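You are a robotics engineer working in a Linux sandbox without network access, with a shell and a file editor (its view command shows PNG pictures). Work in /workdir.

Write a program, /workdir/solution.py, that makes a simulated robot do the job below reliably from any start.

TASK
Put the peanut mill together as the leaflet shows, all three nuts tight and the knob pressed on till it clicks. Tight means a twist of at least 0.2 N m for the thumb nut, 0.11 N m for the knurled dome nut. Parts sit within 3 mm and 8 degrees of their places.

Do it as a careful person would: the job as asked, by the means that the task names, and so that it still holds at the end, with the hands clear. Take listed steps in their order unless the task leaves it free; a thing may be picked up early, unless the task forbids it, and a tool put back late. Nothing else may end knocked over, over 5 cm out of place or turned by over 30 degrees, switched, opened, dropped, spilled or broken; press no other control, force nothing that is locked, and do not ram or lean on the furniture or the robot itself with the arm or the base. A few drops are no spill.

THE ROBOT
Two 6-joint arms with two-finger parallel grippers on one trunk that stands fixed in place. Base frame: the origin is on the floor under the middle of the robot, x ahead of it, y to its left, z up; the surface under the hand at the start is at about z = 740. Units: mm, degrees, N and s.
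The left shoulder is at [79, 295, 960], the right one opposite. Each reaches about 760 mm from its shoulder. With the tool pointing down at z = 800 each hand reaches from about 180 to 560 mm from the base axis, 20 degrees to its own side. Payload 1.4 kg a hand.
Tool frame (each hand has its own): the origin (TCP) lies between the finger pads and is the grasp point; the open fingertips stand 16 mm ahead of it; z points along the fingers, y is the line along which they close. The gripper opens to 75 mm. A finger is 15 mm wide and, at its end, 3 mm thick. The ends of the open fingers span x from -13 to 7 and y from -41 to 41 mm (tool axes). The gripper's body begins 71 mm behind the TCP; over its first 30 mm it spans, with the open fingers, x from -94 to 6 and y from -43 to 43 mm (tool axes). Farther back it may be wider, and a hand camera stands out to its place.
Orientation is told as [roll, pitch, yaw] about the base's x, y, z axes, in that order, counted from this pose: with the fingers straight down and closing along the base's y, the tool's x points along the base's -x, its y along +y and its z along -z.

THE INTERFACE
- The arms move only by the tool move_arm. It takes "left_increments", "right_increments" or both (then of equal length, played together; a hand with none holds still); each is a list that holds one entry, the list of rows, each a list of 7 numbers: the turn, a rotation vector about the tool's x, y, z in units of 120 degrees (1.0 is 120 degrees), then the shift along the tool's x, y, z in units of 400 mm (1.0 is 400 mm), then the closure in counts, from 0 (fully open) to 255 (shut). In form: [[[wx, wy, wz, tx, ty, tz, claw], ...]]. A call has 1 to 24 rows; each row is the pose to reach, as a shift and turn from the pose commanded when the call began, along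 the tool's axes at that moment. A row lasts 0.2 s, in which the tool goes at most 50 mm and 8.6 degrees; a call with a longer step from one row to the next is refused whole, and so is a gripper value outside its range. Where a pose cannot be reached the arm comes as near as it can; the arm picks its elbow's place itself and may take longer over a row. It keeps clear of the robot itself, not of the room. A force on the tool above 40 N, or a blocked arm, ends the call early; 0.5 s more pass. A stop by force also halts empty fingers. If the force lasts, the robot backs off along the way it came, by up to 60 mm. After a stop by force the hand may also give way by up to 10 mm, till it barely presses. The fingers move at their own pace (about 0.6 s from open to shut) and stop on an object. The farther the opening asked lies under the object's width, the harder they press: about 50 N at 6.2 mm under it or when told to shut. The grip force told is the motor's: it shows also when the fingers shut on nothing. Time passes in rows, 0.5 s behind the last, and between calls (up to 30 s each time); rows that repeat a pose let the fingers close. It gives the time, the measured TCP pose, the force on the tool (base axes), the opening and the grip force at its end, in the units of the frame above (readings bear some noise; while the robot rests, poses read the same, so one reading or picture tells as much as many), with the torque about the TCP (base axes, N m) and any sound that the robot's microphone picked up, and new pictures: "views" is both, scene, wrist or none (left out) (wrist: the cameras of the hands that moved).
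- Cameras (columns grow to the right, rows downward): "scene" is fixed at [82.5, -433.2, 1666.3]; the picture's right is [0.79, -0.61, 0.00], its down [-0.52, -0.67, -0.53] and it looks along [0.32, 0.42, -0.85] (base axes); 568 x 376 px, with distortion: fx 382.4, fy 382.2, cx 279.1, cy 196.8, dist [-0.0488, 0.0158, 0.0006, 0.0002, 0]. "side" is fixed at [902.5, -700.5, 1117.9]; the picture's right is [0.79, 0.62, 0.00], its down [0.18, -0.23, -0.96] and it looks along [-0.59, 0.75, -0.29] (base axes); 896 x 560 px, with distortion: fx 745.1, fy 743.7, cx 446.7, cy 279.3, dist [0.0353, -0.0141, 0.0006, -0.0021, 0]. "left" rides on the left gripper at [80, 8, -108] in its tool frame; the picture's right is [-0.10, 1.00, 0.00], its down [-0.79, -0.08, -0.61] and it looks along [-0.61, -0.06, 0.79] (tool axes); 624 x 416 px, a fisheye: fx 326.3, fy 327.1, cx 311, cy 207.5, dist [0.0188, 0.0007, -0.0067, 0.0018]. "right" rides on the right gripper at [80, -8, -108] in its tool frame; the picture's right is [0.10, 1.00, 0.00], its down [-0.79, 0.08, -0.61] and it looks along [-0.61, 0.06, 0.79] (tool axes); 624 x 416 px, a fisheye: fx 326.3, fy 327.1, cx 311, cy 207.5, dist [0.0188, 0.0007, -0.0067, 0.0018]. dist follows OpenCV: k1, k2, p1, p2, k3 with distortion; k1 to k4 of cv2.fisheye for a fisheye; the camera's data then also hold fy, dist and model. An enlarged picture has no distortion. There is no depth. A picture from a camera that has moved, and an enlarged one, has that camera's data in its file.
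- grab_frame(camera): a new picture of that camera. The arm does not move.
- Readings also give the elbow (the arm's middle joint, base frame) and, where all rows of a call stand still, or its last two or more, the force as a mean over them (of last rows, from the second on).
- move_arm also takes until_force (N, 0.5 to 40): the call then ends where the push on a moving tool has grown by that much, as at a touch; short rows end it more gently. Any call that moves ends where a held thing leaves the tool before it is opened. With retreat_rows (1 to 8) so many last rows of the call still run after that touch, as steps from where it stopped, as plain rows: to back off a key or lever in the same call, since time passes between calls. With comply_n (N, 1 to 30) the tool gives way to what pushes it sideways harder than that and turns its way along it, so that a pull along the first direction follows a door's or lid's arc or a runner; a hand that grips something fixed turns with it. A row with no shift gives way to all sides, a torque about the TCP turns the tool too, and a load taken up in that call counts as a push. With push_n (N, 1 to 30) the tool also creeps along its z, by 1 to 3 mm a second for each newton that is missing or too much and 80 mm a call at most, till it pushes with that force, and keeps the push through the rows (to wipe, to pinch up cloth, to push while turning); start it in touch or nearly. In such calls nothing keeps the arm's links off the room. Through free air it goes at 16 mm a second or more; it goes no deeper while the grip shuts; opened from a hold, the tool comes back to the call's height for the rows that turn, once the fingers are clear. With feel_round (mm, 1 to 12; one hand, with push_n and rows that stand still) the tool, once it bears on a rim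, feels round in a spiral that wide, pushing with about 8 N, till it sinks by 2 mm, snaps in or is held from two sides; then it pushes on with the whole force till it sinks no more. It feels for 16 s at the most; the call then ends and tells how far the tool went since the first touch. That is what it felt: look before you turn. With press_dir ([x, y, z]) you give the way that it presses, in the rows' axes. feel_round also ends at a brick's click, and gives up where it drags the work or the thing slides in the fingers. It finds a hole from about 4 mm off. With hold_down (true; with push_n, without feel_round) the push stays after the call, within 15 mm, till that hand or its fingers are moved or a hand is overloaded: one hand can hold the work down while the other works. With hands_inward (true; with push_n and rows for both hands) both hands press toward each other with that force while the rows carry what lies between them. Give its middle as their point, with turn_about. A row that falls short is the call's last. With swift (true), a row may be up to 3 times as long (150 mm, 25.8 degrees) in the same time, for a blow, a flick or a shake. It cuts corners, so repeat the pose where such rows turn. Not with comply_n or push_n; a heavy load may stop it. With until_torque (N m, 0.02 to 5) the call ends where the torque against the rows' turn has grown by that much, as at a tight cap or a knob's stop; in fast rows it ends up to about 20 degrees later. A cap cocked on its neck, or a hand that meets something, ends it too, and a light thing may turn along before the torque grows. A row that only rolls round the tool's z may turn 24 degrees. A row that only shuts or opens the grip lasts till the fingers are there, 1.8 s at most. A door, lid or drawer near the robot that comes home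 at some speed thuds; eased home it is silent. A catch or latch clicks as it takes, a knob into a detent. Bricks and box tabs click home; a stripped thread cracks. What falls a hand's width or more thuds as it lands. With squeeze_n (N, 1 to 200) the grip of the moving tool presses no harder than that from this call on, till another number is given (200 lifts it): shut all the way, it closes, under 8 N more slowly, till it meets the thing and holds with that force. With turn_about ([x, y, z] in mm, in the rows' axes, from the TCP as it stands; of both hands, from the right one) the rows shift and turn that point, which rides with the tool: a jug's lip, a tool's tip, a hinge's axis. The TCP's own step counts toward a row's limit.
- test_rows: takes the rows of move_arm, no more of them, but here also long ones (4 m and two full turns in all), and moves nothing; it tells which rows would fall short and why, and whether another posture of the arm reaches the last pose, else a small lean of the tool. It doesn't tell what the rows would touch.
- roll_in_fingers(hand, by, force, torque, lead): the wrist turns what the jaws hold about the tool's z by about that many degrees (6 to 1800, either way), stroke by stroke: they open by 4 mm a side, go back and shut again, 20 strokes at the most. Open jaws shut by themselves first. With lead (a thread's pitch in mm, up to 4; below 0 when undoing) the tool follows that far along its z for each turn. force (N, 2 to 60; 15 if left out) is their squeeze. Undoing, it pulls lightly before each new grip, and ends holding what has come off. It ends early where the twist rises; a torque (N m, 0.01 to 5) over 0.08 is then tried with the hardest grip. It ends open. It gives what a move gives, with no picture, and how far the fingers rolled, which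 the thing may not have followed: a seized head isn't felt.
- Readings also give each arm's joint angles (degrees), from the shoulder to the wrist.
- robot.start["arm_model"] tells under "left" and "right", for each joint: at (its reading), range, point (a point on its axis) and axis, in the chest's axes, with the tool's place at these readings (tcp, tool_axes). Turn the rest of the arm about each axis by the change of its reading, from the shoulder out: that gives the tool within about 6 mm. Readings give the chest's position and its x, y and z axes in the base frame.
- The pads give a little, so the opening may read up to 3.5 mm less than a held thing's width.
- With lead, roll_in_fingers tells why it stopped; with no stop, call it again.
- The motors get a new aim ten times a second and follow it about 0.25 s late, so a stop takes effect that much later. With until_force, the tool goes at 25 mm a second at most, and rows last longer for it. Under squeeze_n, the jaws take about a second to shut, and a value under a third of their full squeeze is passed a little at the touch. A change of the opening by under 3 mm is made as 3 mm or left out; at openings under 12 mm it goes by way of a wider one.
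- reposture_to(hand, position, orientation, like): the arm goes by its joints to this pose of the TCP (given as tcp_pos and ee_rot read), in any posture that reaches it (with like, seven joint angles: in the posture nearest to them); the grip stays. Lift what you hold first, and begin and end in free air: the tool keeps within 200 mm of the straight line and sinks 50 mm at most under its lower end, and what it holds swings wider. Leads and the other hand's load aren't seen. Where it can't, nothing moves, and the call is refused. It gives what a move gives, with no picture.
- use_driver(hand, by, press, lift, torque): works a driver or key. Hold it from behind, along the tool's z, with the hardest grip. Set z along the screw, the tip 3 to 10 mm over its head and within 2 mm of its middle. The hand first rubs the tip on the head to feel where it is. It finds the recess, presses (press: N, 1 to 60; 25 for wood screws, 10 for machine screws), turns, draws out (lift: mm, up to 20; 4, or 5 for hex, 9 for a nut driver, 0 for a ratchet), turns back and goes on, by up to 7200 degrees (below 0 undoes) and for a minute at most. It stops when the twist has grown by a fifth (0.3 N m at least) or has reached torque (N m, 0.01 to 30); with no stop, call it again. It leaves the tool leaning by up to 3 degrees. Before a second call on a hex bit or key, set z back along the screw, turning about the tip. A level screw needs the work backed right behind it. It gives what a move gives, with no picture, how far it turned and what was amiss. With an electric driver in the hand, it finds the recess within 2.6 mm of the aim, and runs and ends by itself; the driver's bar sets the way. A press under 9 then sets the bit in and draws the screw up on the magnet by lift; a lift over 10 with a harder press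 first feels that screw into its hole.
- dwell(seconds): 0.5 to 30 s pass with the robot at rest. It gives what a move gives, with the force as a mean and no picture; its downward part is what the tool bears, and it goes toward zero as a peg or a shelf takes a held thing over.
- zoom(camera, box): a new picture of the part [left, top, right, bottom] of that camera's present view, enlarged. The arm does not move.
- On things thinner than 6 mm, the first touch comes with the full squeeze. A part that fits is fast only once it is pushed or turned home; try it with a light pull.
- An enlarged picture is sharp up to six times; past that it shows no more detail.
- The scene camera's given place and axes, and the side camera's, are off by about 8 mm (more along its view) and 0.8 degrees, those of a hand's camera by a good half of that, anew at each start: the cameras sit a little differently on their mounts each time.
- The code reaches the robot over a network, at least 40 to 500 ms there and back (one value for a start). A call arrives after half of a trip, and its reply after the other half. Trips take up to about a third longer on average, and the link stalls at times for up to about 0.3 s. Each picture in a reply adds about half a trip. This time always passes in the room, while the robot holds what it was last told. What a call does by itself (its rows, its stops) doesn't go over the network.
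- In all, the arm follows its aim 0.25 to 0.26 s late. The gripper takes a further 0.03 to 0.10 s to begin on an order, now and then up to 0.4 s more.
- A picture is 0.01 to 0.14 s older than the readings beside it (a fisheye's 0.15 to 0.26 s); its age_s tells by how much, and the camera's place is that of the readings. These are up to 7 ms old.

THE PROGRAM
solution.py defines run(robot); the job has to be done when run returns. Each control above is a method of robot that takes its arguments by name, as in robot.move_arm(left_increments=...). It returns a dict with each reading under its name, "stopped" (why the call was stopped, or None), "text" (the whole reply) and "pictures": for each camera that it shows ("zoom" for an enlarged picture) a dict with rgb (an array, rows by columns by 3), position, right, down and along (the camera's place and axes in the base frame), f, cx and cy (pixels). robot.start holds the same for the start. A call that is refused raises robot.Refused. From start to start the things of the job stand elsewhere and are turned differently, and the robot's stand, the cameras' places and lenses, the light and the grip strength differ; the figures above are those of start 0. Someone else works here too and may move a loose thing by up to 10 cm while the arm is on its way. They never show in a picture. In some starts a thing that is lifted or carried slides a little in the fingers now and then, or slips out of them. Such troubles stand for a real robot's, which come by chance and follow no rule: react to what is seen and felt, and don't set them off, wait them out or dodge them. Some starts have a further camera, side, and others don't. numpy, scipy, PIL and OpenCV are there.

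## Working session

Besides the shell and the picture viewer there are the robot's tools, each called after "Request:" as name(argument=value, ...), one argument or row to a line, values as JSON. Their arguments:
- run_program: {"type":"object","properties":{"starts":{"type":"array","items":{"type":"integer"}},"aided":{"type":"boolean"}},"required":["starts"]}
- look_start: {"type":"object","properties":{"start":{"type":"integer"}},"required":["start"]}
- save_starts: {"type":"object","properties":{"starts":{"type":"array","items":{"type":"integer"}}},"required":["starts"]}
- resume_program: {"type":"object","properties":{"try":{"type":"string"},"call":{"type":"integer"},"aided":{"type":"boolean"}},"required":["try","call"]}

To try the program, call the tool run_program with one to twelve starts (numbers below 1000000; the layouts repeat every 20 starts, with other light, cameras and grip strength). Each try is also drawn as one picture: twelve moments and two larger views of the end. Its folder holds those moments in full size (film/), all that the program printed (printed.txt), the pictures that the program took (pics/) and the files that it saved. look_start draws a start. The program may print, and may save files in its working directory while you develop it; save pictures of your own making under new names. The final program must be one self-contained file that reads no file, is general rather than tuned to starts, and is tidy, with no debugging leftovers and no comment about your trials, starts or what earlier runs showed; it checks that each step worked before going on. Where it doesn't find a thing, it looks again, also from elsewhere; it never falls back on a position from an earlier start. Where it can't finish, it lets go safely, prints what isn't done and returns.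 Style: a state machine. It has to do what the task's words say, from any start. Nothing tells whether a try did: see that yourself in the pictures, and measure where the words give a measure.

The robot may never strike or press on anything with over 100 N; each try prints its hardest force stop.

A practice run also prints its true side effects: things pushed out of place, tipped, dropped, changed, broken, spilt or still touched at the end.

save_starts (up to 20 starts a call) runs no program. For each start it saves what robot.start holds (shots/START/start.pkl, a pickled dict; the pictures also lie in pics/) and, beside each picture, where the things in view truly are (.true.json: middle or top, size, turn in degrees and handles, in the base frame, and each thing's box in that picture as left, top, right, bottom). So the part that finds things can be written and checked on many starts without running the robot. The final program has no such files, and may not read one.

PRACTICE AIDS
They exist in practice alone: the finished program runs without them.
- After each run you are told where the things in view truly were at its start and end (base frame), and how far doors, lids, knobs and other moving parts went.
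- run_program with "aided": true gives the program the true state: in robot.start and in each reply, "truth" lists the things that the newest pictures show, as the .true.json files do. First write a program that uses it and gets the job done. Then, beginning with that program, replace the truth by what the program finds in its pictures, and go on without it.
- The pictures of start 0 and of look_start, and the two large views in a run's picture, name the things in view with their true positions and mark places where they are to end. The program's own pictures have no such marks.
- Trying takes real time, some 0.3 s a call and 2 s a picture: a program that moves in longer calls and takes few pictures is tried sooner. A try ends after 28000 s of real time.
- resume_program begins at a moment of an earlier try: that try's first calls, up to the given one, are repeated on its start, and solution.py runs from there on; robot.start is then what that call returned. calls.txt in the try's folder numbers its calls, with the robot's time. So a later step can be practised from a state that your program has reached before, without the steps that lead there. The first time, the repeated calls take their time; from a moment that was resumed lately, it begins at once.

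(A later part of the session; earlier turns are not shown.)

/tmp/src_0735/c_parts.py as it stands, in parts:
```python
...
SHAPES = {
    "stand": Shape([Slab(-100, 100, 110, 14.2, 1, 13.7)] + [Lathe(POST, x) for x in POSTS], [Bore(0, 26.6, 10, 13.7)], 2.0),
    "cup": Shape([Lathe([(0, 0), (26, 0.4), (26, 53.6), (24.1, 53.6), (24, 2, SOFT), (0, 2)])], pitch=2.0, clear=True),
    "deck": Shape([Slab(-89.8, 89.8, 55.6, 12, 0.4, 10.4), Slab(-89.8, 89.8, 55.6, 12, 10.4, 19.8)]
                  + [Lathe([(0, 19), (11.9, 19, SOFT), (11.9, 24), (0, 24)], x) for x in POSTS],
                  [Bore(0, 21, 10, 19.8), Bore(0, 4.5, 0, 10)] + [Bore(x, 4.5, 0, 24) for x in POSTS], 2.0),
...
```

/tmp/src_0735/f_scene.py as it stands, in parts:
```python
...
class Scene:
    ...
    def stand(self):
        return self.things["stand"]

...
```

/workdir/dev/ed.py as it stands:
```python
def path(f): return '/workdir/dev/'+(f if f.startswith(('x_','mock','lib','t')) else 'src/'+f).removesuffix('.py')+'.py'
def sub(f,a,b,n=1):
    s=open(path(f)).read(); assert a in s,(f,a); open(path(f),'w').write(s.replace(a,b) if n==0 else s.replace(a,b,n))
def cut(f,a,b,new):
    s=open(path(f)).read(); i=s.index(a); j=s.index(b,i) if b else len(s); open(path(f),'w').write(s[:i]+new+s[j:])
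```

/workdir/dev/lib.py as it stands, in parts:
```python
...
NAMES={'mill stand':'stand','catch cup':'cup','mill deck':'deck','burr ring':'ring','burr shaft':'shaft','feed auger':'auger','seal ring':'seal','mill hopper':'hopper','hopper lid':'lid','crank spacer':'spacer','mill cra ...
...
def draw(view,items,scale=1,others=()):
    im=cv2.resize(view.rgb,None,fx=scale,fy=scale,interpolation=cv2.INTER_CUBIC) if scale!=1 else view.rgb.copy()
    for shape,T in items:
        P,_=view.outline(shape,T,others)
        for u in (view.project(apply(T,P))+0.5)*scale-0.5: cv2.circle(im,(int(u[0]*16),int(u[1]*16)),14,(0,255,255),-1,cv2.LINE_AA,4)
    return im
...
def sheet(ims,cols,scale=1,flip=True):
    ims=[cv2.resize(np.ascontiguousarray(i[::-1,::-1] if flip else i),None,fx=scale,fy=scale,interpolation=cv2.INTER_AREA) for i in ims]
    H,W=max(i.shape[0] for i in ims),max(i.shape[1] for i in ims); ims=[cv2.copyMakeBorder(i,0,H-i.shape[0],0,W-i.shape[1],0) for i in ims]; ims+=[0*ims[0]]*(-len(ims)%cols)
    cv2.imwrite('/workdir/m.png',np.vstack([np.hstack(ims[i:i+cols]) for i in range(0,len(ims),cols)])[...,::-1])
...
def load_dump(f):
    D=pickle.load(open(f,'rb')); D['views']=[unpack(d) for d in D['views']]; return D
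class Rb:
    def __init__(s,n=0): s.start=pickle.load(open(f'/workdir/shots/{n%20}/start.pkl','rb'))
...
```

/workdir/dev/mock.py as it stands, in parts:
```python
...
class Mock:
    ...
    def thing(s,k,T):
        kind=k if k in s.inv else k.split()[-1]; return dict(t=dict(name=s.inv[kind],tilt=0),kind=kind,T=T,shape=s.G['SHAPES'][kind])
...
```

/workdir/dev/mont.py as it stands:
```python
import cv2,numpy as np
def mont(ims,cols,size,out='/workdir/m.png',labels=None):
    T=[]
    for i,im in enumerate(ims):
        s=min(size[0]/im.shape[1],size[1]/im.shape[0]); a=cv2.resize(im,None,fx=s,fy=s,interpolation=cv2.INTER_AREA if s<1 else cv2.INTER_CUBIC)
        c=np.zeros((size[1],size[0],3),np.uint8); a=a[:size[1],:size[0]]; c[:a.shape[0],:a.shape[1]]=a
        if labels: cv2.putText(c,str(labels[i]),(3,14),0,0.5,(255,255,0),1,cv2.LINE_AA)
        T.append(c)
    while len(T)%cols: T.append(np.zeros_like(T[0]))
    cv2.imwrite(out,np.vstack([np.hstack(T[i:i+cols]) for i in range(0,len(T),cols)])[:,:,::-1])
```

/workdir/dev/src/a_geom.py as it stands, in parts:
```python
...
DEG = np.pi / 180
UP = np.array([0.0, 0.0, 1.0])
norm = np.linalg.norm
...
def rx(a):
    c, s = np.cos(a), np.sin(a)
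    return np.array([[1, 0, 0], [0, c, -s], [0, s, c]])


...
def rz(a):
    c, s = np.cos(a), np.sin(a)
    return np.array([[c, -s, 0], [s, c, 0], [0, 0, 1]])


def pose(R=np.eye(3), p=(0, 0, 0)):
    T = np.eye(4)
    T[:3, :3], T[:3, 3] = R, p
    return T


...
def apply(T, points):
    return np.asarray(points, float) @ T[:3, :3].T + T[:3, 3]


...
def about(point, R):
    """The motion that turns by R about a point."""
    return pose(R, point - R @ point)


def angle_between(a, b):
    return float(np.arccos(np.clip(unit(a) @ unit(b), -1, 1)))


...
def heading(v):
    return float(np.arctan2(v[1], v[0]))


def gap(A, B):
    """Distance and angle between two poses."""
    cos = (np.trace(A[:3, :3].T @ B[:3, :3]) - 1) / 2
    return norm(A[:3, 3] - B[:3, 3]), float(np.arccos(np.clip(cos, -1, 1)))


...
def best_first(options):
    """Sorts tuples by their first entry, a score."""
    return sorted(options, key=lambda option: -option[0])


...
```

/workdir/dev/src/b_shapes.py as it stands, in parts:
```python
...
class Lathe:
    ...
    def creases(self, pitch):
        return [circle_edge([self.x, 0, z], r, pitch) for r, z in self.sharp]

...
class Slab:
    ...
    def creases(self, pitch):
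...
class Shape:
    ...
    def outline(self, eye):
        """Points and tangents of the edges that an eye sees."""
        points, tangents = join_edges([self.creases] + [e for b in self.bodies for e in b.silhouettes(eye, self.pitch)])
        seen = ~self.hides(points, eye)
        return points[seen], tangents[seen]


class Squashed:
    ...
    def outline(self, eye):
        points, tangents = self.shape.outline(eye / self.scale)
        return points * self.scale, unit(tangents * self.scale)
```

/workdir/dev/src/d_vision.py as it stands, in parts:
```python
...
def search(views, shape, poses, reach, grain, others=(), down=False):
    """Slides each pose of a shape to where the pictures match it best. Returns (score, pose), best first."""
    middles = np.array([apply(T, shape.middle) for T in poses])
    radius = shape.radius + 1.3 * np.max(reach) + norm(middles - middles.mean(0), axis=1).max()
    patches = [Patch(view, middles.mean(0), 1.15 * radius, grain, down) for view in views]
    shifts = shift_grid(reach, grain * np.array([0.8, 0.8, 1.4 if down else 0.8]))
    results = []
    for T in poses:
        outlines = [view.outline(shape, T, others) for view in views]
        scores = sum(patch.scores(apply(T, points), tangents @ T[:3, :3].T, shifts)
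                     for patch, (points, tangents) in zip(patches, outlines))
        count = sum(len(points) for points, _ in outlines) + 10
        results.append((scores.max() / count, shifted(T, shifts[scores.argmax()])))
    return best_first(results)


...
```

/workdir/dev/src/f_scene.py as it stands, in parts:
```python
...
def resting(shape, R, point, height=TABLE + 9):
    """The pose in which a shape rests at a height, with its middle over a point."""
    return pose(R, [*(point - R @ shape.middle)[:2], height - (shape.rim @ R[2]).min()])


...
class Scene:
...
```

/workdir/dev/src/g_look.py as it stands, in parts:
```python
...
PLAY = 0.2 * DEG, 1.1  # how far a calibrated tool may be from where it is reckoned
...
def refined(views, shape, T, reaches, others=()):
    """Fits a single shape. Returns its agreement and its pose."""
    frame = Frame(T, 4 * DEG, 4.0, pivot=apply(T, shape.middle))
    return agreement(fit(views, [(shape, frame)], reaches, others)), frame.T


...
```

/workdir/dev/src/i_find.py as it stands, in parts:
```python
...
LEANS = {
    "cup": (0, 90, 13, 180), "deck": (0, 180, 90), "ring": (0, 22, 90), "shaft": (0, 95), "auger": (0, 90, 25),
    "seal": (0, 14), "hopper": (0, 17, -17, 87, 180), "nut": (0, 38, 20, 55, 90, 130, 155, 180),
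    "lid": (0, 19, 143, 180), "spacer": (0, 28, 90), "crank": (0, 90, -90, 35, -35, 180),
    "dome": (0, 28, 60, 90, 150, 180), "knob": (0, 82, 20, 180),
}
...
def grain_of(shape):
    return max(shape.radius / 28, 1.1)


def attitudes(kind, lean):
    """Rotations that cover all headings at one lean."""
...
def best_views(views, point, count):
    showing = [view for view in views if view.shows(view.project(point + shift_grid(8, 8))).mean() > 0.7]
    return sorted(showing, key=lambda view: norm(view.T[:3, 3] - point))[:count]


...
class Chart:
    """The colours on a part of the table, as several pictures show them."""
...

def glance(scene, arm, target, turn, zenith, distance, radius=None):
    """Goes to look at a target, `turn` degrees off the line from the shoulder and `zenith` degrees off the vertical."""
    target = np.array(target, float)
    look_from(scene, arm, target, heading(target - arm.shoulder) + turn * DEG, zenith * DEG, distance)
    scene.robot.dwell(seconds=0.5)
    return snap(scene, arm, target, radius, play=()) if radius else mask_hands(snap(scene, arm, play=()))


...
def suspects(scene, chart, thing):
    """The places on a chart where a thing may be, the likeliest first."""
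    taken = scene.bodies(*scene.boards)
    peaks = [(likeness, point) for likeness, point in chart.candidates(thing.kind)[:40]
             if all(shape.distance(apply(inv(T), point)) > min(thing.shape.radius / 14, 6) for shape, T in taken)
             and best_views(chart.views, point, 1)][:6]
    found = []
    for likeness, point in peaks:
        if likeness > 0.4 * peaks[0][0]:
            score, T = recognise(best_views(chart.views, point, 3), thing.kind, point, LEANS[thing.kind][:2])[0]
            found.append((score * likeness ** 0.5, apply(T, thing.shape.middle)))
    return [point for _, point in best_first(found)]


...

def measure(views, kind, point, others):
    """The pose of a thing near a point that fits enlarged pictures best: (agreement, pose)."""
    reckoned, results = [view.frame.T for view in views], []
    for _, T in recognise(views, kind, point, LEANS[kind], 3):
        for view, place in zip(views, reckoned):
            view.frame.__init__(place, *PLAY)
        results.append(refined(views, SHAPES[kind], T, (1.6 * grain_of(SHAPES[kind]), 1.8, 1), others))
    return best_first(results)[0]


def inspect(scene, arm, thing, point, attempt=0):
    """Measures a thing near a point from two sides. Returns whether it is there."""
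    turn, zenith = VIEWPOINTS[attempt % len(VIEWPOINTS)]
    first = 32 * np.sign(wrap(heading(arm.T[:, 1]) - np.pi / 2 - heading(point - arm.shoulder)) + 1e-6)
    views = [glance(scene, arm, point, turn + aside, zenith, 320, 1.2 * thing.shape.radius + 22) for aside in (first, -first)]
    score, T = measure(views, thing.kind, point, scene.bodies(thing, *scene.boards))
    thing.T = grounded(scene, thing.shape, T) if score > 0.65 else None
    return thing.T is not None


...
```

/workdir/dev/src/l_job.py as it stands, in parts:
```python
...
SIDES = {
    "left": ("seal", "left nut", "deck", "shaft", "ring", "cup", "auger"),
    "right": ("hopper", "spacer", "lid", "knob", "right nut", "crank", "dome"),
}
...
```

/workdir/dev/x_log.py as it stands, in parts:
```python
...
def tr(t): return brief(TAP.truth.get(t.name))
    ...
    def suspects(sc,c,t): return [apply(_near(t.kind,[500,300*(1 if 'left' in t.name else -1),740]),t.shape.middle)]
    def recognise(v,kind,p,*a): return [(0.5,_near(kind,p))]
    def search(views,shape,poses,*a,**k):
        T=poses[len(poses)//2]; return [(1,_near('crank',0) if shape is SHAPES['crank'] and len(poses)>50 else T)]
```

```bash
cd /workdir/dev; cat > t23.py <<'E'
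from lib import *
kinds=sys.argv[1].split(',') if len(sys.argv)>1 else list(LEANS)
ims=[]
for k in kinds:
  for f in sorted(glob.glob(f'/workdir/runs/02[2-9]_start*/*measure_{k}.pkl')):
    D=load_dump(f); t0=time.time()
    th=D['things']; others=[(SHAPES[n if n in SHAPES else n.split()[-1]],T) for n,T in th.items() if T is not None and 'board' not in n and norm(T[:2,3]-D['point'][:2])>12]
    c=[t for t in D['truth'].values() if NAMES.get(t['name'])==k]; t=min(c,key=lambda t:norm(t['centre']-D['point']))
    s,T=measure(D['views'],k,D['point'],others); m=apply(T,SHAPES[k].middle)
    real=norm((t['centre']-D['point'])[:2])<35
    print(f[14:30],k,'real' if real else 'FALSE',f"was {D['result'][0]:.2f} now {s:.2f}",(m-t['centre']).round(),f"lean {angle_between(T[:3,2],UP)/DEG:.0f}/{t['tilt']:.0f} {time.time()-t0:.1f}s",flush=True)
E
python3 - <<'E'
from ed import *
cut('i_find','def recognise','def glance','''def recognise(views, kind, point, leans, each=1):
    """Rough matches for a kind of thing near a point, so many at each lean, best first: (score, pose)."""
    shape, found = SHAPES[kind], []
    for lean in leans:
        poses = [resting(shape, R, point) for R in attitudes(kind, lean * DEG)]
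        reach = max(15, 0.45 * np.ptp(apply(poses[0], shape.creases[0])[:, :2], axis=0).max())
        found += search(views, shape, poses, (reach, reach, 12), grain_of(shape), down=True)[:each]
    return best_first(found)


def swivelled(shape, T, size):
    """A pose, and the ones next to it in which the shape's ends have moved sideways by up to `size` mm."""
    return [about(apply(T, shape.middle), rz(way / shape.radius)) @ T for way in np.linspace(-size, size, 5)]


def sharpened(views, shape, T, neighbours):
    """A rough match, improved in two steps: (score, pose)."""
    for size in grain_of(shape) * np.array([3, 1.5]):
        score, T = search(views, shape, neighbours(shape, T, size), size, grain_of(shape))[0]
    return score, T


''')
sub('i_find',"score, T = recognise(best_views(chart.views, point, 3), thing.kind, point, LEANS[thing.kind][:2])[0]",
"""views = best_views(chart.views, point, 3)
            score, T = sharpened(views, thing.shape, recognise(views, thing.kind, point, LEANS[thing.kind][:2])[0][1], nudged)""")
cut('i_find','def measure','def inspect','''def measure(views, kind, point, others):
    """The pose of a thing near a point that fits enlarged pictures best: (agreement, pose)."""
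    shape, reckoned, results = SHAPES[kind], [view.frame.T for view in views], []
    for rank, (_, rough) in enumerate(recognise(views, kind, point, LEANS[kind], 2)[:9]):
        for neighbours in (swivelled, nudged):
            for view, place in zip(views, reckoned):
                view.frame.__init__(place, *PLAY)
            score, T = refined(views, shape, sharpened(views, shape, rough, neighbours)[1], (1.6 * grain_of(shape), 1.8, 1), others)
            edges = sum(len(view.outline(shape, T)[0]) for view in views)
            results.append((edges * (score - 0.6) if score > 0.6 else score - 1, score, T))
        if rank > 1 and best_first(results)[0][1] > 0.9:
            break
    return best_first(results)[0][1:]


''')
sub('i_find','"crank": (0, 90, -90, 35, -35, 180)','"crank": (0, 72, -72, 90, -90, 35, -35, 180)')
E
(python3 t23.py deck,dome > /tmp/a.txt &  python3 t23.py crank,shaft,auger > /tmp/b.txt; wait; cat /tmp/a.txt /tmp/b.txt)
```

```text
022_start40/0096 deck real was 0.61 now 0.62 [-8.  4. -1.] lean 9/0 4.8s
022_start40/0101 deck real was 0.61 now 0.62 [-6.  5. -2.] lean 9/0 5.0s
022_start40/0106 deck real was 0.61 now 0.79 [-13.   5.   1.] lean 1/0 4.9s
022_start40/0228 deck real was 0.82 now 0.82 [-13.   4.   0.] lean 1/0 4.9s
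022_start42/0096 deck FALSE was 0.46 now 0.57 [ 160. -131.  -15.] lean 169/0 5.5s
022_start42/0102 deck real was 0.90 now 0.84 [-10.  -2.   0.] lean 0/0 4.8s
022_start49/0097 deck FALSE was 0.66 now 0.67 [-57. -79. -22.] lean 167/0 5.3s
022_start50/0097 deck real was 0.57 now 0.58 [46. 41. 26.] lean 76/0 5.0s
022_start50/0103 deck FALSE was 0.41 now 0.48 [-148.   55.   -7.] lean 165/0 5.1s
022_start50/0109 deck real was 0.63 now 0.79 [ 1. -6. -1.] lean 1/0 5.0s
022_start50/0247 deck real was 0.77 now 0.78 [ 2. -5. -1.] lean 0/0 4.9s
022_start52/0097 deck FALSE was 0.52 now 0.55 [-240.  174.    6.] lean 180/9 4.8s
022_start52/0103 deck real was 0.50 now 0.73 [-19.   0.   3.] lean 178/9 4.5s
022_start52/0109 deck real was 0.49 now 0.74 [-12.  -0.  -5.] lean 176/9 4.8s
022_start53/0096 deck real was 0.74 now 0.84 [-14.  -0.  -0.] lean 0/0 4.7s
022_start59/0097 deck FALSE was 0.43 now 0.44 [-36. 228.  -6.] lean 173/0 5.0s
022_start59/0103 deck real was 0.69 now 0.83 [-5. -1. -0.] lean 0/0 4.6s
022_start40/0196 dome real was 0.98 now 0.98 [-8. -0. -2.] lean 0/0 0.8s
022_start42/0214 dome real was 0.73 now 0.79 [-10.  -3.  -3.] lean 61/28 1.6s
022_start49/0209 dome real was 0.99 now 0.98 [ 2.  1. -2.] lean 1/0 0.8s
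022_start50/0215 dome real was 0.99 now 0.99 [-4. -6. -3.] lean 0/0 0.8s
022_start52/0215 dome real was 0.99 now 0.99 [-7. -7.  0.] lean 0/0 0.8s
022_start53/0186 dome real was 0.99 now 0.99 [-14.  -4.   0.] lean 179/180 0.9s
022_start59/0209 dome real was 0.99 now 0.99 [-6. -6.  0.] lean 0/0 0.9s
022_start40/0190 crank real was 0.66 now 0.76 [-11.  -2.  -1.] lean 88/76 9.4s
022_start42/0208 crank real was 0.93 now 0.93 [-9. -2. -0.] lean 10/9 6.8s
022_start49/0203 crank real was 0.94 now 0.95 [ 4.  1. -2.] lean 1/0 6.8s
022_start50/0203 crank FALSE was 0.48 now 0.51 [73. 11. -4.] lean 179/66 9.5s
022_start50/0209 crank real was 0.48 now 0.96 [-4. -6. -2.] lean 65/66 6.9s
022_start50/0293 crank FALSE was 0.47 now 0.54 [-168.  317.   16.] lean 89/66 9.6s
022_start50/0300 crank FALSE was 0.61 now 0.63 [-157.   86.   -5.] lean 32/66 9.5s
022_start50/0306 crank FALSE was 0.46 now 0.56 [-159.  207.    3.] lean 28/66 9.1s
022_start52/0209 crank real was 0.92 now 0.93 [-5. -7.  6.] lean 14/14 6.9s
022_start53/0180 crank real was 0.97 now 0.97 [-15.  -4.  -1.] lean 1/0 6.9s
022_start59/0197 crank FALSE was 0.65 now 0.65 [ 62.  -7. -11.] lean 179/0 9.3s
022_start59/0203 crank real was 0.90 now 0.91 [-4. -6.  1.] lean 1/0 6.3s
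022_start40/0112 shaft real was 0.94 now 0.93 [-11.   3.  -1.] lean 0/0 1.0s
022_start42/0108 shaft FALSE was 0.44 now 0.49 [-28.  75. -44.] lean 95/0 1.0s
022_start42/0114 shaft FALSE was 0.35 now 0.37 [-76. -49. -57.] lean 87/0 1.0s
022_start42/0120 shaft FALSE was 0.57 now 0.58 [-101. -223.  -60.] lean 86/0 1.0s
022_start42/0246 shaft FALSE was 0.36 now 0.36 [-73. -46. -55.] lean 96/0 1.1s
022_start42/0252 shaft FALSE was 0.48 now 0.50 [ -49. -206.    8.] lean 5/0 1.0s
022_start49/0103 shaft FALSE was 0.51 now 0.56 [-19. -41. -60.] lean 89/0 1.1s
022_start49/0109 shaft FALSE was 0.60 now 0.61 [-30.  20.  17.] lean 1/0 1.0s
022_start49/0115 shaft FALSE was 0.65 now 0.67 [ 87. 269.  -4.] lean 13/0 1.0s
022_start50/0115 shaft FALSE was 0.48 now 0.50 [  26. -108.  -57.] lean 94/0 1.0s
022_start50/0121 shaft FALSE was 0.54 now 0.54 [-14.  71. -46.] lean 86/0 1.0s
022_start50/0127 shaft FALSE was 0.49 now 0.52 [  48. -109.  -58.] lean 97/0 1.0s
022_start50/0253 shaft FALSE was 0.58 now 0.56 [-213.  392.  -64.] lean 94/0 1.1s
022_start50/0259 shaft FALSE was 0.48 now 0.57 [-214.  295.   -5.] lean 1/0 1.0s
022_start50/0265 shaft FALSE was 0.50 now 0.54 [-10.  78. -55.] lean 96/0 1.0s
022_start52/0115 shaft FALSE was 0.40 now 0.40 [-106.  -27.   17.] lean 0/0 1.0s
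022_start52/0121 shaft FALSE was 0.64 now 0.66 [124. 166.  15.] lean 12/0 1.0s
022_start52/0127 shaft FALSE was 0.42 now 0.45 [ 17.  80. -48.] lean 91/0 1.0s
022_start53/0102 shaft real was 0.93 now 0.92 [-12.   2.  -1.] lean 0/0 0.9s
022_start59/0109 shaft FALSE was 0.46 now 0.46 [-28. -47. -56.] lean 91/0 1.0s
022_start59/0115 shaft FALSE was 0.43 now 0.46 [-27. -47. -59.] lean 95/0 1.0s
022_start59/0121 shaft FALSE was 0.64 now 0.61 [135. 209.   7.] lean 14/0 1.0s
022_start59/0241 shaft FALSE was 0.58 now 0.61 [-246.   11.  -52.] lean 95/0 1.0s
022_start59/0247 shaft FALSE was 0.39 now 0.41 [-29. -32. -12.] lean 10/0 1.1s
022_start59/0253 shaft FALSE was 0.37 now 0.40 [-210.  289.    9.] lean 4/0 1.1s
022_start40/0130 auger FALSE was 0.66 now 0.69 [ 345. -215.   -5.] lean 22/0 1.9s
022_start42/0138 auger FALSE was 0.53 now 0.56 [-34. -13.  24.] lean 33/90 2.0s
022_start42/0144 auger FALSE was 0.57 now 0.57 [245. -23.   2.] lean 18/90 1.9s
022_start42/0150 auger FALSE was 0.64 now 0.65 [258. -63.   3.] lean 19/90 1.9s
022_start49/0145 auger real was 0.94 now 0.93 [-2.  1. -2.] lean 0/0 1.5s
022_start50/0145 auger real was 0.87 now 0.87 [ 3. -4.  2.] lean 88/90 1.9s
022_start52/0151 auger real was 0.94 now 0.94 [-8.  1. -0.] lean 0/0 1.5s
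022_start53/0121 auger real was 0.83 now 0.84 [-15.   1.   1.] lean 91/90 2.0s
022_start59/0139 auger real was 0.92 now 0.92 [-5.  0.  4.] lean 90/90 1.5s
```

```bash
cd /workdir/dev; cat > t22.py <<'E'
from lib import *
ims=[]
for n,i in (40,96),(50,97),(52,103):
    D=load_dump(f'/workdir/runs/022_start{n}/{i:04d}_measure_deck.pkl'); t=D['truth']['deck']; print(D['point'],t['centre'],t['yaw'],t['tilt'])
    R=recognise(D['views'],'deck',D['point'],(0,),3)
    for s,T in R: print(round(s,2),apply(T,SHAPES['deck'].middle),heading(T[:,0])/DEG)
    ims+=[draw(v,[(SHAPES['deck'],R[0][1])]) for v in D['views']]
sheet(ims,3,0.8)
E
python3 t22.py
```

```text
[550.06 328.48 751.79] [560.0, 325.0, 761.0] -90.0 0
0.32 [547.42 325.85 765.21] 90.0
0.29 [607.96 389.01 769.81] 83.57142857142858
0.28 [607.96 389.01 769.81] 96.42857142857142
[667.79 270.07 749.16] [660.0, 275.0, 761.0] -90.0 0
0.3 [665.16 267.44 760.6 ] 90.0
0.27 [720.43 330.6  769.81] 83.57142857142858
0.27 [720.43 330.6  769.81] 96.42857142857142
[694.85 292.03 751.13] [705.0, 300.0, 760.0] 73.0 9
0.32 [700.11 299.92 755.99] 70.7142857142857
0.3 [700.11 299.92 755.99] 77.14285714285714
0.28 [705.37 299.92 751.39] 64.28571428571428
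```

View /workdir/m.png

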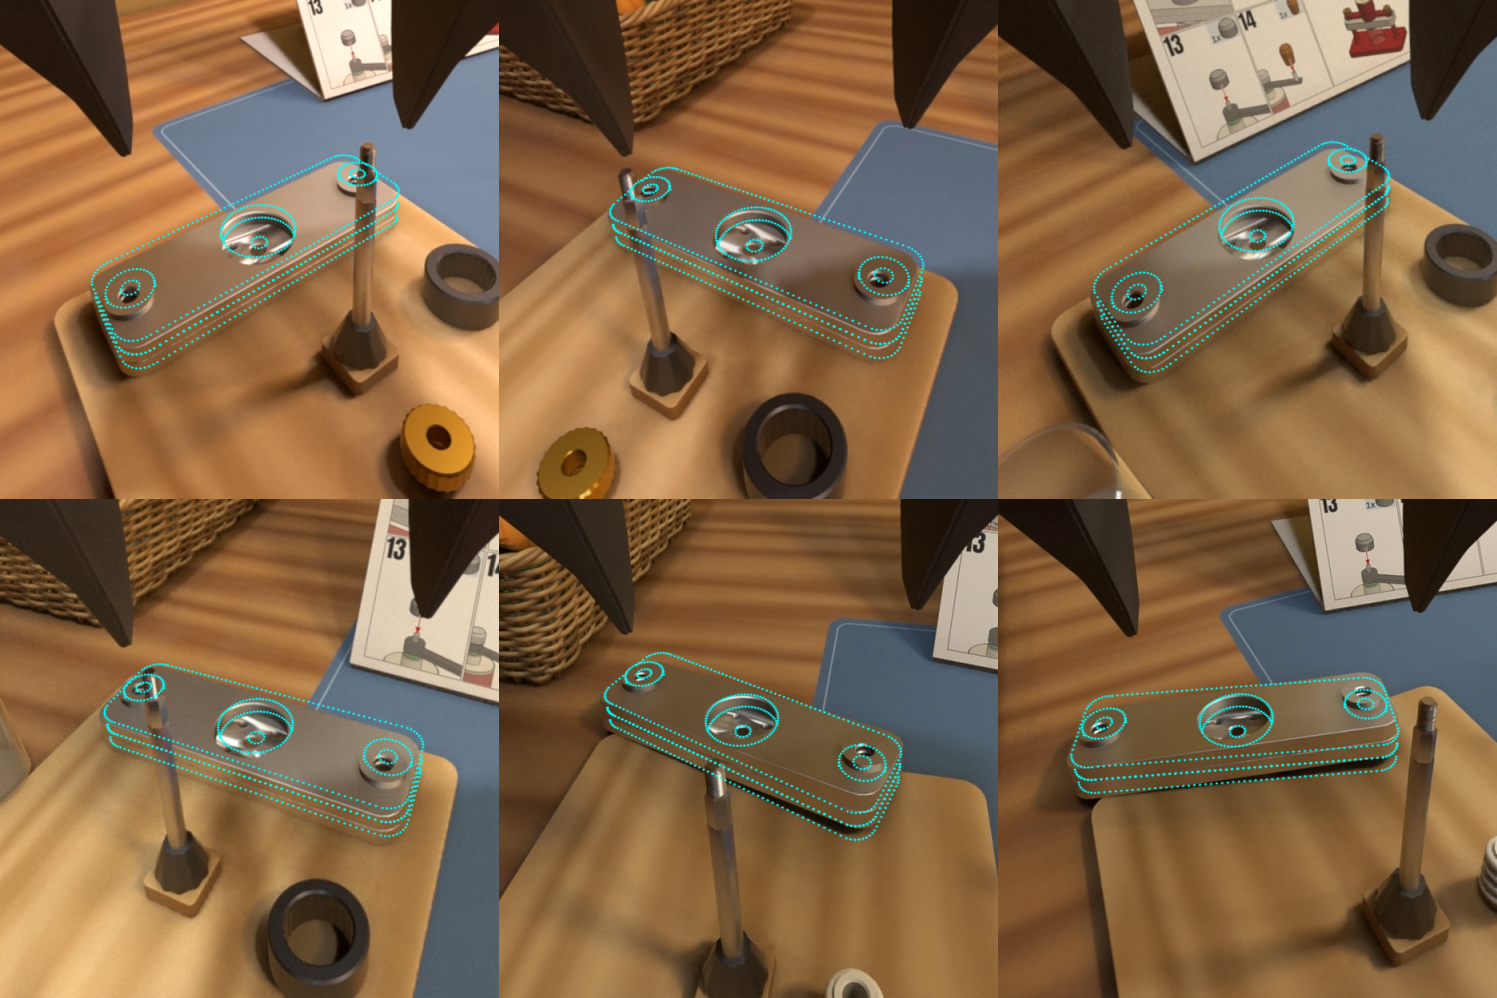

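```bash
cd /workdir/dev; python3 - <<'E'
from ed import *
cut('i_find','def sharpened','def glance','''def sharpened(views, shape, T, neighbours):
    """A rough match, improved step by step: (score, pose)."""
    for size in np.geomspace(3.2 * grain_of(shape), 1.8, 2 + (shape.radius > 35)):
        score, T = search(views, shape, neighbours(shape, T, size), size, np.clip(size / 4, 0.7, 1.5))[0]
    return score, T


''')
sub('i_find',"(1.6 * grain_of(shape), 1.8, 1), others)","(2.5, 1.5, 1), others)")
sub('t23',"    s,T=measure","    if norm((t['centre']-D['point'])[:2])>35 and len(sys.argv)<3: continue\n    s,T=measure")
E
(python3 t23.py deck > /tmp/a.txt &  python3 t23.py crank,dome > /tmp/b.txt; wait; cat /tmp/a.txt /tmp/b.txt)
```

```text
022_start40/0096 deck real was 0.61 now 0.79 [-13.   3.   1.] lean 1/0 9.6s
022_start40/0101 deck real was 0.61 now 0.78 [-12.   5.  -0.] lean 0/0 9.6s
022_start40/0106 deck real was 0.61 now 0.79 [-12.   5.   0.] lean 0/0 9.7s
022_start40/0228 deck real was 0.82 now 0.82 [-13.   4.   0.] lean 1/0 9.6s
022_start42/0102 deck real was 0.90 now 0.84 [-10.  -2.   0.] lean 0/0 9.3s
022_start50/0097 deck real was 0.57 now 0.81 [ 1. -5. -1.] lean 0/0 9.7s
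022_start50/0109 deck real was 0.63 now 0.79 [-0. -6.  0.] lean 1/0 9.6s
022_start50/0247 deck real was 0.77 now 0.81 [ 1. -6. -1.] lean 0/0 9.5s
022_start52/0103 deck real was 0.50 now 0.92 [-9.  1. -4.] lean 171/9 5.1s
022_start52/0109 deck real was 0.49 now 0.94 [-9. -0. -4.] lean 171/9 5.1s
022_start53/0096 deck real was 0.74 now 0.84 [-14.  -0.  -0.] lean 0/0 9.4s
022_start59/0103 deck real was 0.69 now 0.83 [-5. -1.  0.] lean 0/0 8.9s
022_start40/0190 crank real was 0.66 now 0.94 [-11.  -1.   0.] lean 77/76 8.0s
022_start42/0208 crank real was 0.93 now 0.93 [-9. -2. -0.] lean 10/9 7.9s
022_start49/0203 crank real was 0.94 now 0.95 [ 4.  1. -2.] lean 1/0 7.8s
022_start50/0209 crank real was 0.48 now 0.95 [-4. -6. -2.] lean 65/66 8.0s
022_start52/0209 crank real was 0.92 now 0.93 [-5. -7.  6.] lean 14/14 7.9s
022_start53/0180 crank real was 0.97 now 0.97 [-15.  -4.  -1.] lean 1/0 7.7s
022_start59/0203 crank real was 0.90 now 0.91 [-4. -6.  1.] lean 1/0 7.8s
022_start40/0196 dome real was 0.98 now 0.98 [-9. -0. -2.] lean 0/0 0.9s
022_start42/0214 dome real was 0.73 now 0.79 [-9. -3. -3.] lean 61/28 1.7s
022_start49/0209 dome real was 0.99 now 0.99 [ 2.  1. -2.] lean 0/0 0.8s
022_start50/0215 dome real was 0.99 now 0.99 [-4. -6. -3.] lean 0/0 0.8s
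022_start52/0215 dome real was 0.99 now 0.99 [-7. -7.  0.] lean 0/0 0.8s
022_start53/0186 dome real was 0.99 now 0.99 [-14.  -4.   0.] lean 179/180 0.8s
022_start59/0209 dome real was 0.99 now 0.99 [-6. -6.  0.] lean 0/0 0.9s
```

```bash
cd /workdir/dev; cat > t22.py <<'E'
from lib import *
import lib
ims=[]
_r=refined
def rr(views,shape,T,*a):
    s,T2=_r(views,shape,T,*a); print(f"  {angle_between(T[:3,2],UP)/DEG:.0f}->{angle_between(T2[:3,2],UP)/DEG:.0f} dir {heading(T2[:3,2])/DEG:.0f} s {s:.2f} n {sum(len(v.outline(shape,T2)[0]) for v in views)}",end=';'); return s,T2
lib.refined=rr
for n,i,k in (52,103,'deck'),(42,214,'dome'):
    D=load_dump(f'/workdir/runs/022_start{n}/{i:04d}_measure_{k}.pkl'); t=D['truth'][k]; print(D['point'],t['centre'],t['yaw'],t['tilt'])
    s,T=measure(D['views'],k,D['point'],[])
    ims+=[draw(v,[(SHAPES[k],T)]) for v in D['views']]
sheet(ims,4,0.7)
E
python3 t22.py
```

```text
[694.85 292.03 751.13] [705.0, 300.0, 760.0] 73.0 9
  180->174 dir 176 s 0.73 n 751;  172->171 dir 180 s 0.92 n 748;  180->173 dir -179 s 0.75 n 748;  171->171 dir -175 s 0.88 n 751;  90->91 dir -17 s 0.46 n 753;  100->103 dir -20 s 0.59 n 754;[ 608.64 -449.69  750.66] [619.0, -448.0, 753.0] 10.0 28
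  60->61 dir 165 s 0.78 n 397;  67->70 dir 176 s 0.77 n 384;  180->171 dir 37 s 0.73 n 373;  159->158 dir 88 s 0.74 n 383;  28->29 dir 145 s 0.68 n 393;  50->53 dir 151 s 0.73 n 392;  60->61 dir 165 s 0.79 n 397;  68->71 dir 176 s 0.76 n 383;  28->28 dir 145 s 0.68 n 393;  44->45 dir 114 s 0.72 n 382;  0->7 dir -105 s 0.70 n 372;  10->14 dir -123 s 0.73 n 376;  150->146 dir -61 s 0.76 n 347;  136->137 dir -55 s 0.74 n 344;  150->153 dir 72 s 0.73 n 378;  159->159 dir 87 s 0.74 n 384;  90->84 dir 171 s 0.76 n 371;  69->70 dir 176 s 0.77 n 385;
```

View /workdir/m.png

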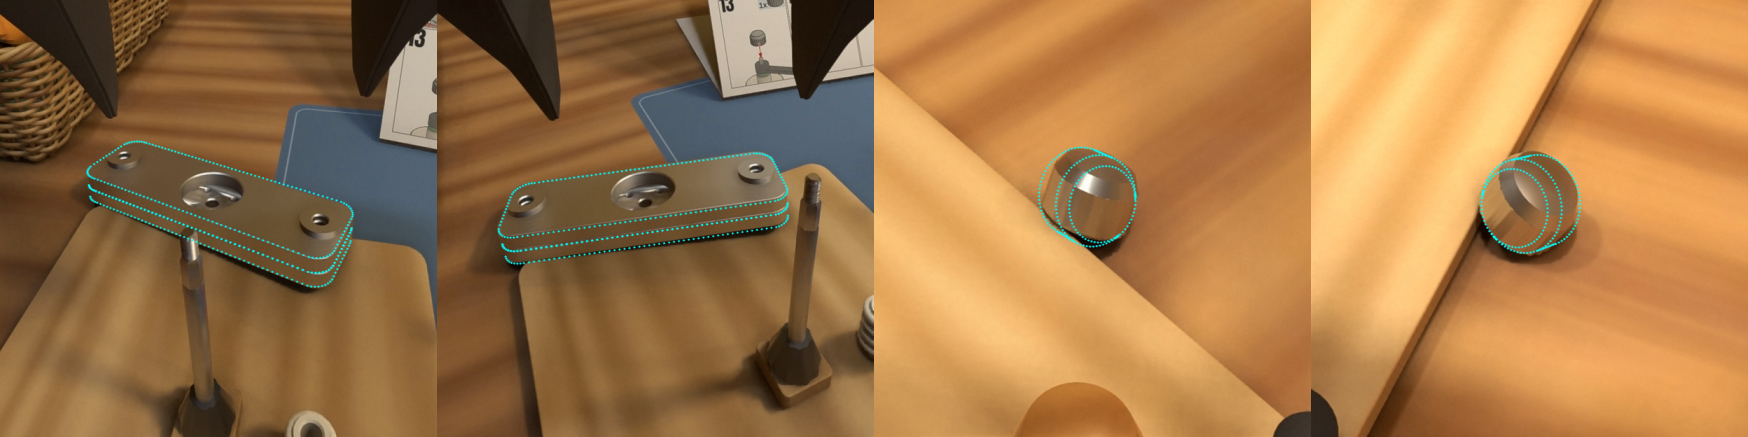

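```bash
cd /workdir/dev; python3 - <<'E'
from ed import *
cut('i_find','def recognise','def swivelled','''def recognise(views, kind, point, lean, grain):
    """Rough matches for a kind of thing near a point, best first: (score, pose)."""
    shape = SHAPES[kind]
    poses = [resting(shape, R, point) for R in attitudes(kind, lean * DEG)]
    reach = max(15, 0.45 * np.ptp(apply(poses[0], shape.creases[0])[:, :2], axis=0).max())
    return search(views, shape, poses, (reach, reach, 12), grain, down=True)


''')
sub('i_find',"score, T = sharpened(views, thing.shape, recognise(views, thing.kind, point, LEANS[thing.kind][:2])[0][1], nudged)",
"""rough = [recognise(views, thing.kind, point, lean, grain_of(thing.shape))[0] for lean in LEANS[thing.kind][:2]]
            score, T = sharpened(views, thing.shape, best_first(rough)[0][1], nudged)""")
sub('i_find',"""    for rank, (_, rough) in enumerate(recognise(views, kind, point, LEANS[kind], 2)[:9]):
""","""    usual, *others_ = [match for lean in LEANS[kind] for match in recognise(views, kind, point, lean, max(shape.radius / 30, 0.6))[:2]]
    for rank, (_, rough) in enumerate([usual] + best_first(others_)[:7]):
""")
E
python3 t22.py; python3 t23.py dome,nut
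```

```text
[694.85 292.03 751.13] [705.0, 300.0, 760.0] 73.0 9
  0->5 dir 10 s 0.66 n 1180;  8->9 dir -0 s 0.86 n 1179;  180->173 dir -176 s 0.76 n 748;  172->171 dir 179 s 0.93 n 748;  180->173 dir 178 s 0.77 n 748;  175->171 dir -176 s 0.88 n 751;  90->89 dir -14 s 0.44 n 749;  100->103 dir -17 s 0.57 n 756;  90->88 dir 2 s 0.49 n 686;  84->84 dir 12 s 0.53 n 652;  0->7 dir 8 s 0.71 n 1180;  8->9 dir -0 s 0.86 n 1179;[ 608.64 -449.69  750.66] [619.0, -448.0, 753.0] 10.0 28
  0->6 dir -96 s 0.70 n 370;  30->28 dir -125 s 0.74 n 386;  60->61 dir 166 s 0.79 n 398;  67->68 dir 176 s 0.77 n 390;  150->146 dir -62 s 0.76 n 350;  134->134 dir -46 s 0.71 n 305;  180->171 dir 37 s 0.74 n 372;  166->168 dir 5 s 0.75 n 364;  28->28 dir -80 s 0.98 n 364;  29->28 dir -80 s 0.98 n 361;022_start40/0196 dome real was 0.98 now 0.98 [-9. -0. -1.] lean 0/0 2.0s
022_start42/0214 dome real was 0.73 now 0.98 [-10.  -3.  -0.] lean 28/28 2.2s
022_start49/0209 dome real was 0.99 now 0.99 [ 2.  0. -2.] lean 1/0 2.0s
022_start50/0215 dome real was 0.99 now 0.99 [-4. -6. -3.] lean 0/0 2.0s
022_start52/0215 dome real was 0.99 now 0.99 [-7. -7.  0.] lean 0/0 2.0s
022_start53/0186 dome real was 0.99 now 0.99 [-14.  -4.   0.] lean 179/180 2.0s
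022_start59/0209 dome real was 0.99 now 0.99 [-6. -6.  1.] lean 0/0 2.0s
022_start40/0090 nut real was 0.96 now 0.96 [-13.   3.   1.] lean 1/0 2.8s
022_start40/0184 nut real was 0.94 now 0.94 [-11.   1.   0.] lean 48/48 2.8s
022_start42/0090 nut real was 0.97 now 0.97 [-10.  -3.   1.] lean 1/0 2.6s
022_start42/0202 nut real was 0.97 now 0.98 [-10.  -2.   2.] lean 0/0 2.8s
022_start49/0091 nut real was 0.98 now 0.99 [-1.  2. -2.] lean 0/0 2.8s
022_start49/0197 nut real was 0.95 now 0.95 [ 3.  3. -2.] lean 17/17 2.7s
022_start50/0091 nut real was 0.95 now 0.95 [ 2. -5.  1.] lean 1/0 3.0s
022_start50/0197 nut real was 0.96 now 0.97 [-5. -4.  0.] lean 1/0 2.7s
022_start52/0091 nut real was 0.97 now 0.98 [-7. -0.  1.] lean 0/0 2.7s
022_start52/0203 nut real was 0.95 now 0.94 [-4. -0.  6.] lean 48/47 2.8s
022_start53/0090 nut real was 0.96 now 0.97 [-13.   1.  -1.] lean 42/42 2.6s
022_start53/0174 nut real was 0.98 now 0.99 [-14.  -2.   1.] lean 1/0 2.7s
022_start59/0091 nut real was 0.96 now 0.97 [-4. -0.  2.] lean 0/0 2.7s
022_start59/0191 nut real was 0.96 now 0.96 [-6. -2.  0.] lean 40/39 2.6s
```

View /workdir/m.png

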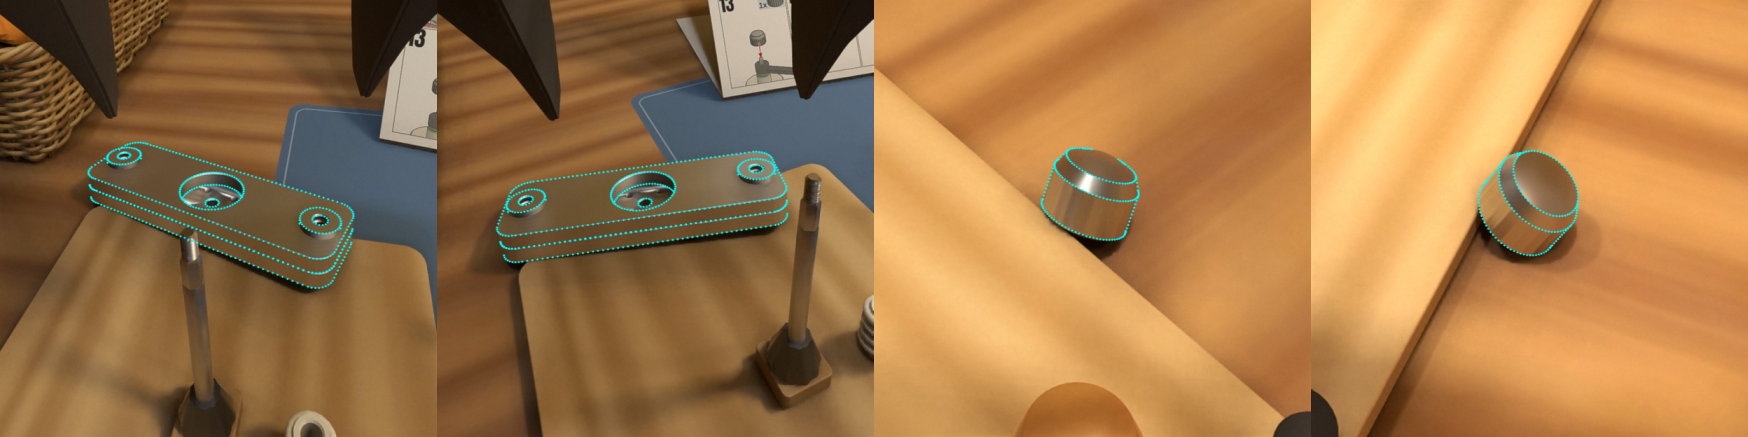

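```bash
cd /workdir/dev; python3 - <<'E'
from ed import *
sub('d_vision',"""    results = []
    for T in poses:
        outlines = [view.outline(shape, T, others) for view in views]
""","""    results, traced = [], None
    for T in poses:
        if traced is None or gap(T, traced)[1] > 12 * DEG:
            traced, outlines = T, [view.outline(shape, T, others) for view in views]
""")
sub('i_find',"usual, *others_ =","usual, *rivals =")
sub('i_find',"best_first(others_)","best_first(rivals)")
sub('t23',"""    print(f[14:30],k""","""    if len(sys.argv)>2: print(f"{s:.2f}{'' if real else 'F'}"+(f"({angle_between(T[:3,2],UP)/DEG:.0f}/{t['tilt']:.0f})" if real and abs(angle_between(T[:3,2],UP)/DEG-t['tilt'])>3 else ''),end=' '); tt=time.time()-t0; continue
    print(f[14:30],k""")
open('t23.py','a').write("  print(k,round(tt,1) if len(sys.argv)>2 else '')\n")
E
(python3 t23.py deck,shaft,ring,cup,seal x > /tmp/a.txt &  python3 t23.py crank,auger,hopper,lid,spacer,knob x > /tmp/b.txt; wait; cat /tmp/a.txt /tmp/b.txt)
```

```text
0.79 0.78 0.80 0.82 0.47F 0.84 0.68F 0.81 0.49F 0.80 0.80 0.53F 0.86 0.88 0.84 0.52F 0.83 deck 9.8
0.94 0.50F 0.40F 0.59F 0.39F 0.45F 0.59F 0.62F 0.69F 0.53F 0.56F 0.53F 0.59F 0.59F 0.55F 0.42F 0.58F 0.47F 0.93 0.48F 0.46F 0.69F 0.64F 0.42F 0.44F shaft 1.6
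0.98 1.00 0.99 0.97 0.98 0.97 0.98 ring 1.4
0.94 0.94 0.67F 0.66F 0.89 0.92F 0.51F 0.93 0.94 0.92 cup 1.3
0.99 0.99 0.99 0.99 0.99 0.99 0.99 seal 0.7
0.94 0.93 0.95 0.50F 0.95 0.58F 0.66F 0.58F 0.93 0.97 0.64F 0.91 crank 6.8
0.70F 0.59F 0.56F 0.67F 0.93 0.87 0.94 0.84 0.86 auger 8.6
0.94 0.92 0.92 0.96 0.91 0.96 0.89 hopper 9.6
0.91 0.89 0.93 0.91 0.91 0.93 0.91 lid 1.5
0.99 0.99 0.99 0.99 0.99 1.00 0.99 spacer 0.9
0.98 0.97 0.99 0.99 0.98 0.98 0.98 knob 1.2
```

```bash
cd /workdir/dev; cat > t24.py <<'E'
from lib import *
sides=sys.argv[1].split(',')
for side in sides:
  for f in sorted(glob.glob(f'/workdir/runs/02[2-9]_start*/*survey_{side}.pkl')):
    D=load_dump(f); sc=Scene(Rb()); b=sc.things[side+' board']; b.T=D['things'][b.name]; sc.stand.T=D['things']['stand']
    first=int(os.path.basename(f)[:4])==int(os.path.basename(sorted(glob.glob(os.path.dirname(f)+f'/*survey_{side}.pkl'))[0])[:4])
    wide=1 if first else 1.5; t0=time.time()
    ch=Chart(D['views'],[b],b.T[:3,3]+[10,0,0],(195+50*(wide-1),230*wide)); off=(sc.stand.middle-D['truth']['stand']['centre'])*[1,1,0]; out=[]
    for n in SIDES[side]:
        t=sc.things[n]; tr=D['truth'][n]; c=np.array(tr['centre'])+off
        P=suspects(sc,ch,t); d=[norm((p-c)[:2]) for p in P]; k=next((i for i,x in enumerate(d) if x<22),None)
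        out.append(f"{t.kind}:{k}/{len(P)}")
        R=rz(tr['yaw']*DEG)@rx(np.pi/2*(tr['tilt']>60)); t.T=pose(R,c-R@t.shape.middle)
    print(f[14:30],side,*out,round(time.time()-t0),flush=True)
E
(python3 t24.py left > /tmp/a.txt &  python3 t24.py right > /tmp/b.txt; wait; cat /tmp/a.txt /tmp/b.txt)
```

```text
022_start40/0078 left seal:0/2 nut:0/1 deck:0/6 shaft:0/3 ring:0/1 cup:0/4 auger:0/6 24
022_start40/0222 left seal:0/1 nut:0/1 deck:0/5 shaft:0/4 ring:0/1 cup:0/4 auger:0/6 22
022_start42/0078 left seal:0/1 nut:0/1 deck:1/3 shaft:None/3 ring:0/3 cup:0/1 auger:None/6 19
022_start42/0240 left seal:0/1 nut:0/1 deck:0/6 shaft:None/5 ring:0/2 cup:0/4 auger:None/6 29
022_start49/0079 left seal:0/2 nut:0/1 deck:0/6 shaft:None/4 ring:0/2 cup:None/6 auger:0/6 30
022_start50/0079 left seal:0/2 nut:0/1 deck:0/4 shaft:None/4 ring:0/3 cup:None/2 auger:0/6 21
022_start50/0241 left seal:0/3 nut:0/1 deck:0/4 shaft:None/6 ring:0/5 cup:1/4 auger:1/6 24
022_start52/0079 left seal:0/2 nut:0/1 deck:0/5 shaft:None/5 ring:0/2 cup:None/6 auger:0/5 25
022_start52/0241 left seal:0/3 nut:0/1 deck:1/6 shaft:0/6 ring:0/6 cup:1/6 auger:0/6 30
022_start53/0078 left seal:0/2 nut:0/1 deck:0/4 shaft:0/5 ring:0/2 cup:0/5 auger:0/3 20
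022_start59/0079 left seal:0/2 nut:0/1 deck:0/4 shaft:None/6 ring:0/4 cup:0/3 auger:0/6 24
022_start59/0235 left seal:0/2 nut:0/1 deck:0/6 shaft:None/6 ring:0/6 cup:0/4 auger:None/6 28
022_start40/0152 right hopper:0/1 spacer:0/1 lid:0/2 knob:0/4 nut:0/1 crank:None/2 dome:0/6 11
022_start42/0172 right hopper:0/2 spacer:0/1 lid:0/3 knob:0/6 nut:0/1 crank:0/2 dome:0/6 15
022_start49/0167 right hopper:0/1 spacer:0/1 lid:0/2 knob:0/3 nut:0/1 crank:0/2 dome:0/6 11
022_start50/0167 right hopper:0/2 spacer:0/1 lid:0/3 knob:0/3 nut:0/1 crank:0/2 dome:0/6 14
022_start50/0287 right hopper:0/1 spacer:0/1 lid:0/3 knob:0/3 nut:0/1 crank:1/6 dome:0/6 18
022_start52/0173 right hopper:0/2 spacer:0/1 lid:0/2 knob:0/2 nut:0/1 crank:0/3 dome:0/6 15
022_start53/0143 right hopper:0/1 spacer:0/1 lid:0/4 knob:0/2 nut:0/1 crank:0/3 dome:0/6 14
022_start59/0161 right hopper:0/2 spacer:0/1 lid:0/2 knob:0/2 nut:0/2 crank:0/2 dome:0/6 14
```

```bash
cd /workdir/dev; cat > t22.py <<'E'
from lib import *
ims=[]
for n,i in (42,78),(49,79),(50,79),(52,79):
    D=load_dump(f'/workdir/runs/022_start{n}/{i:04d}_survey_left.pkl')
    ims+=[D['views'][k].rgb for k in (1,4,5)]
sheet(ims,3,0.95)
E
python3 t22.py
```

```text
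(no output)
```

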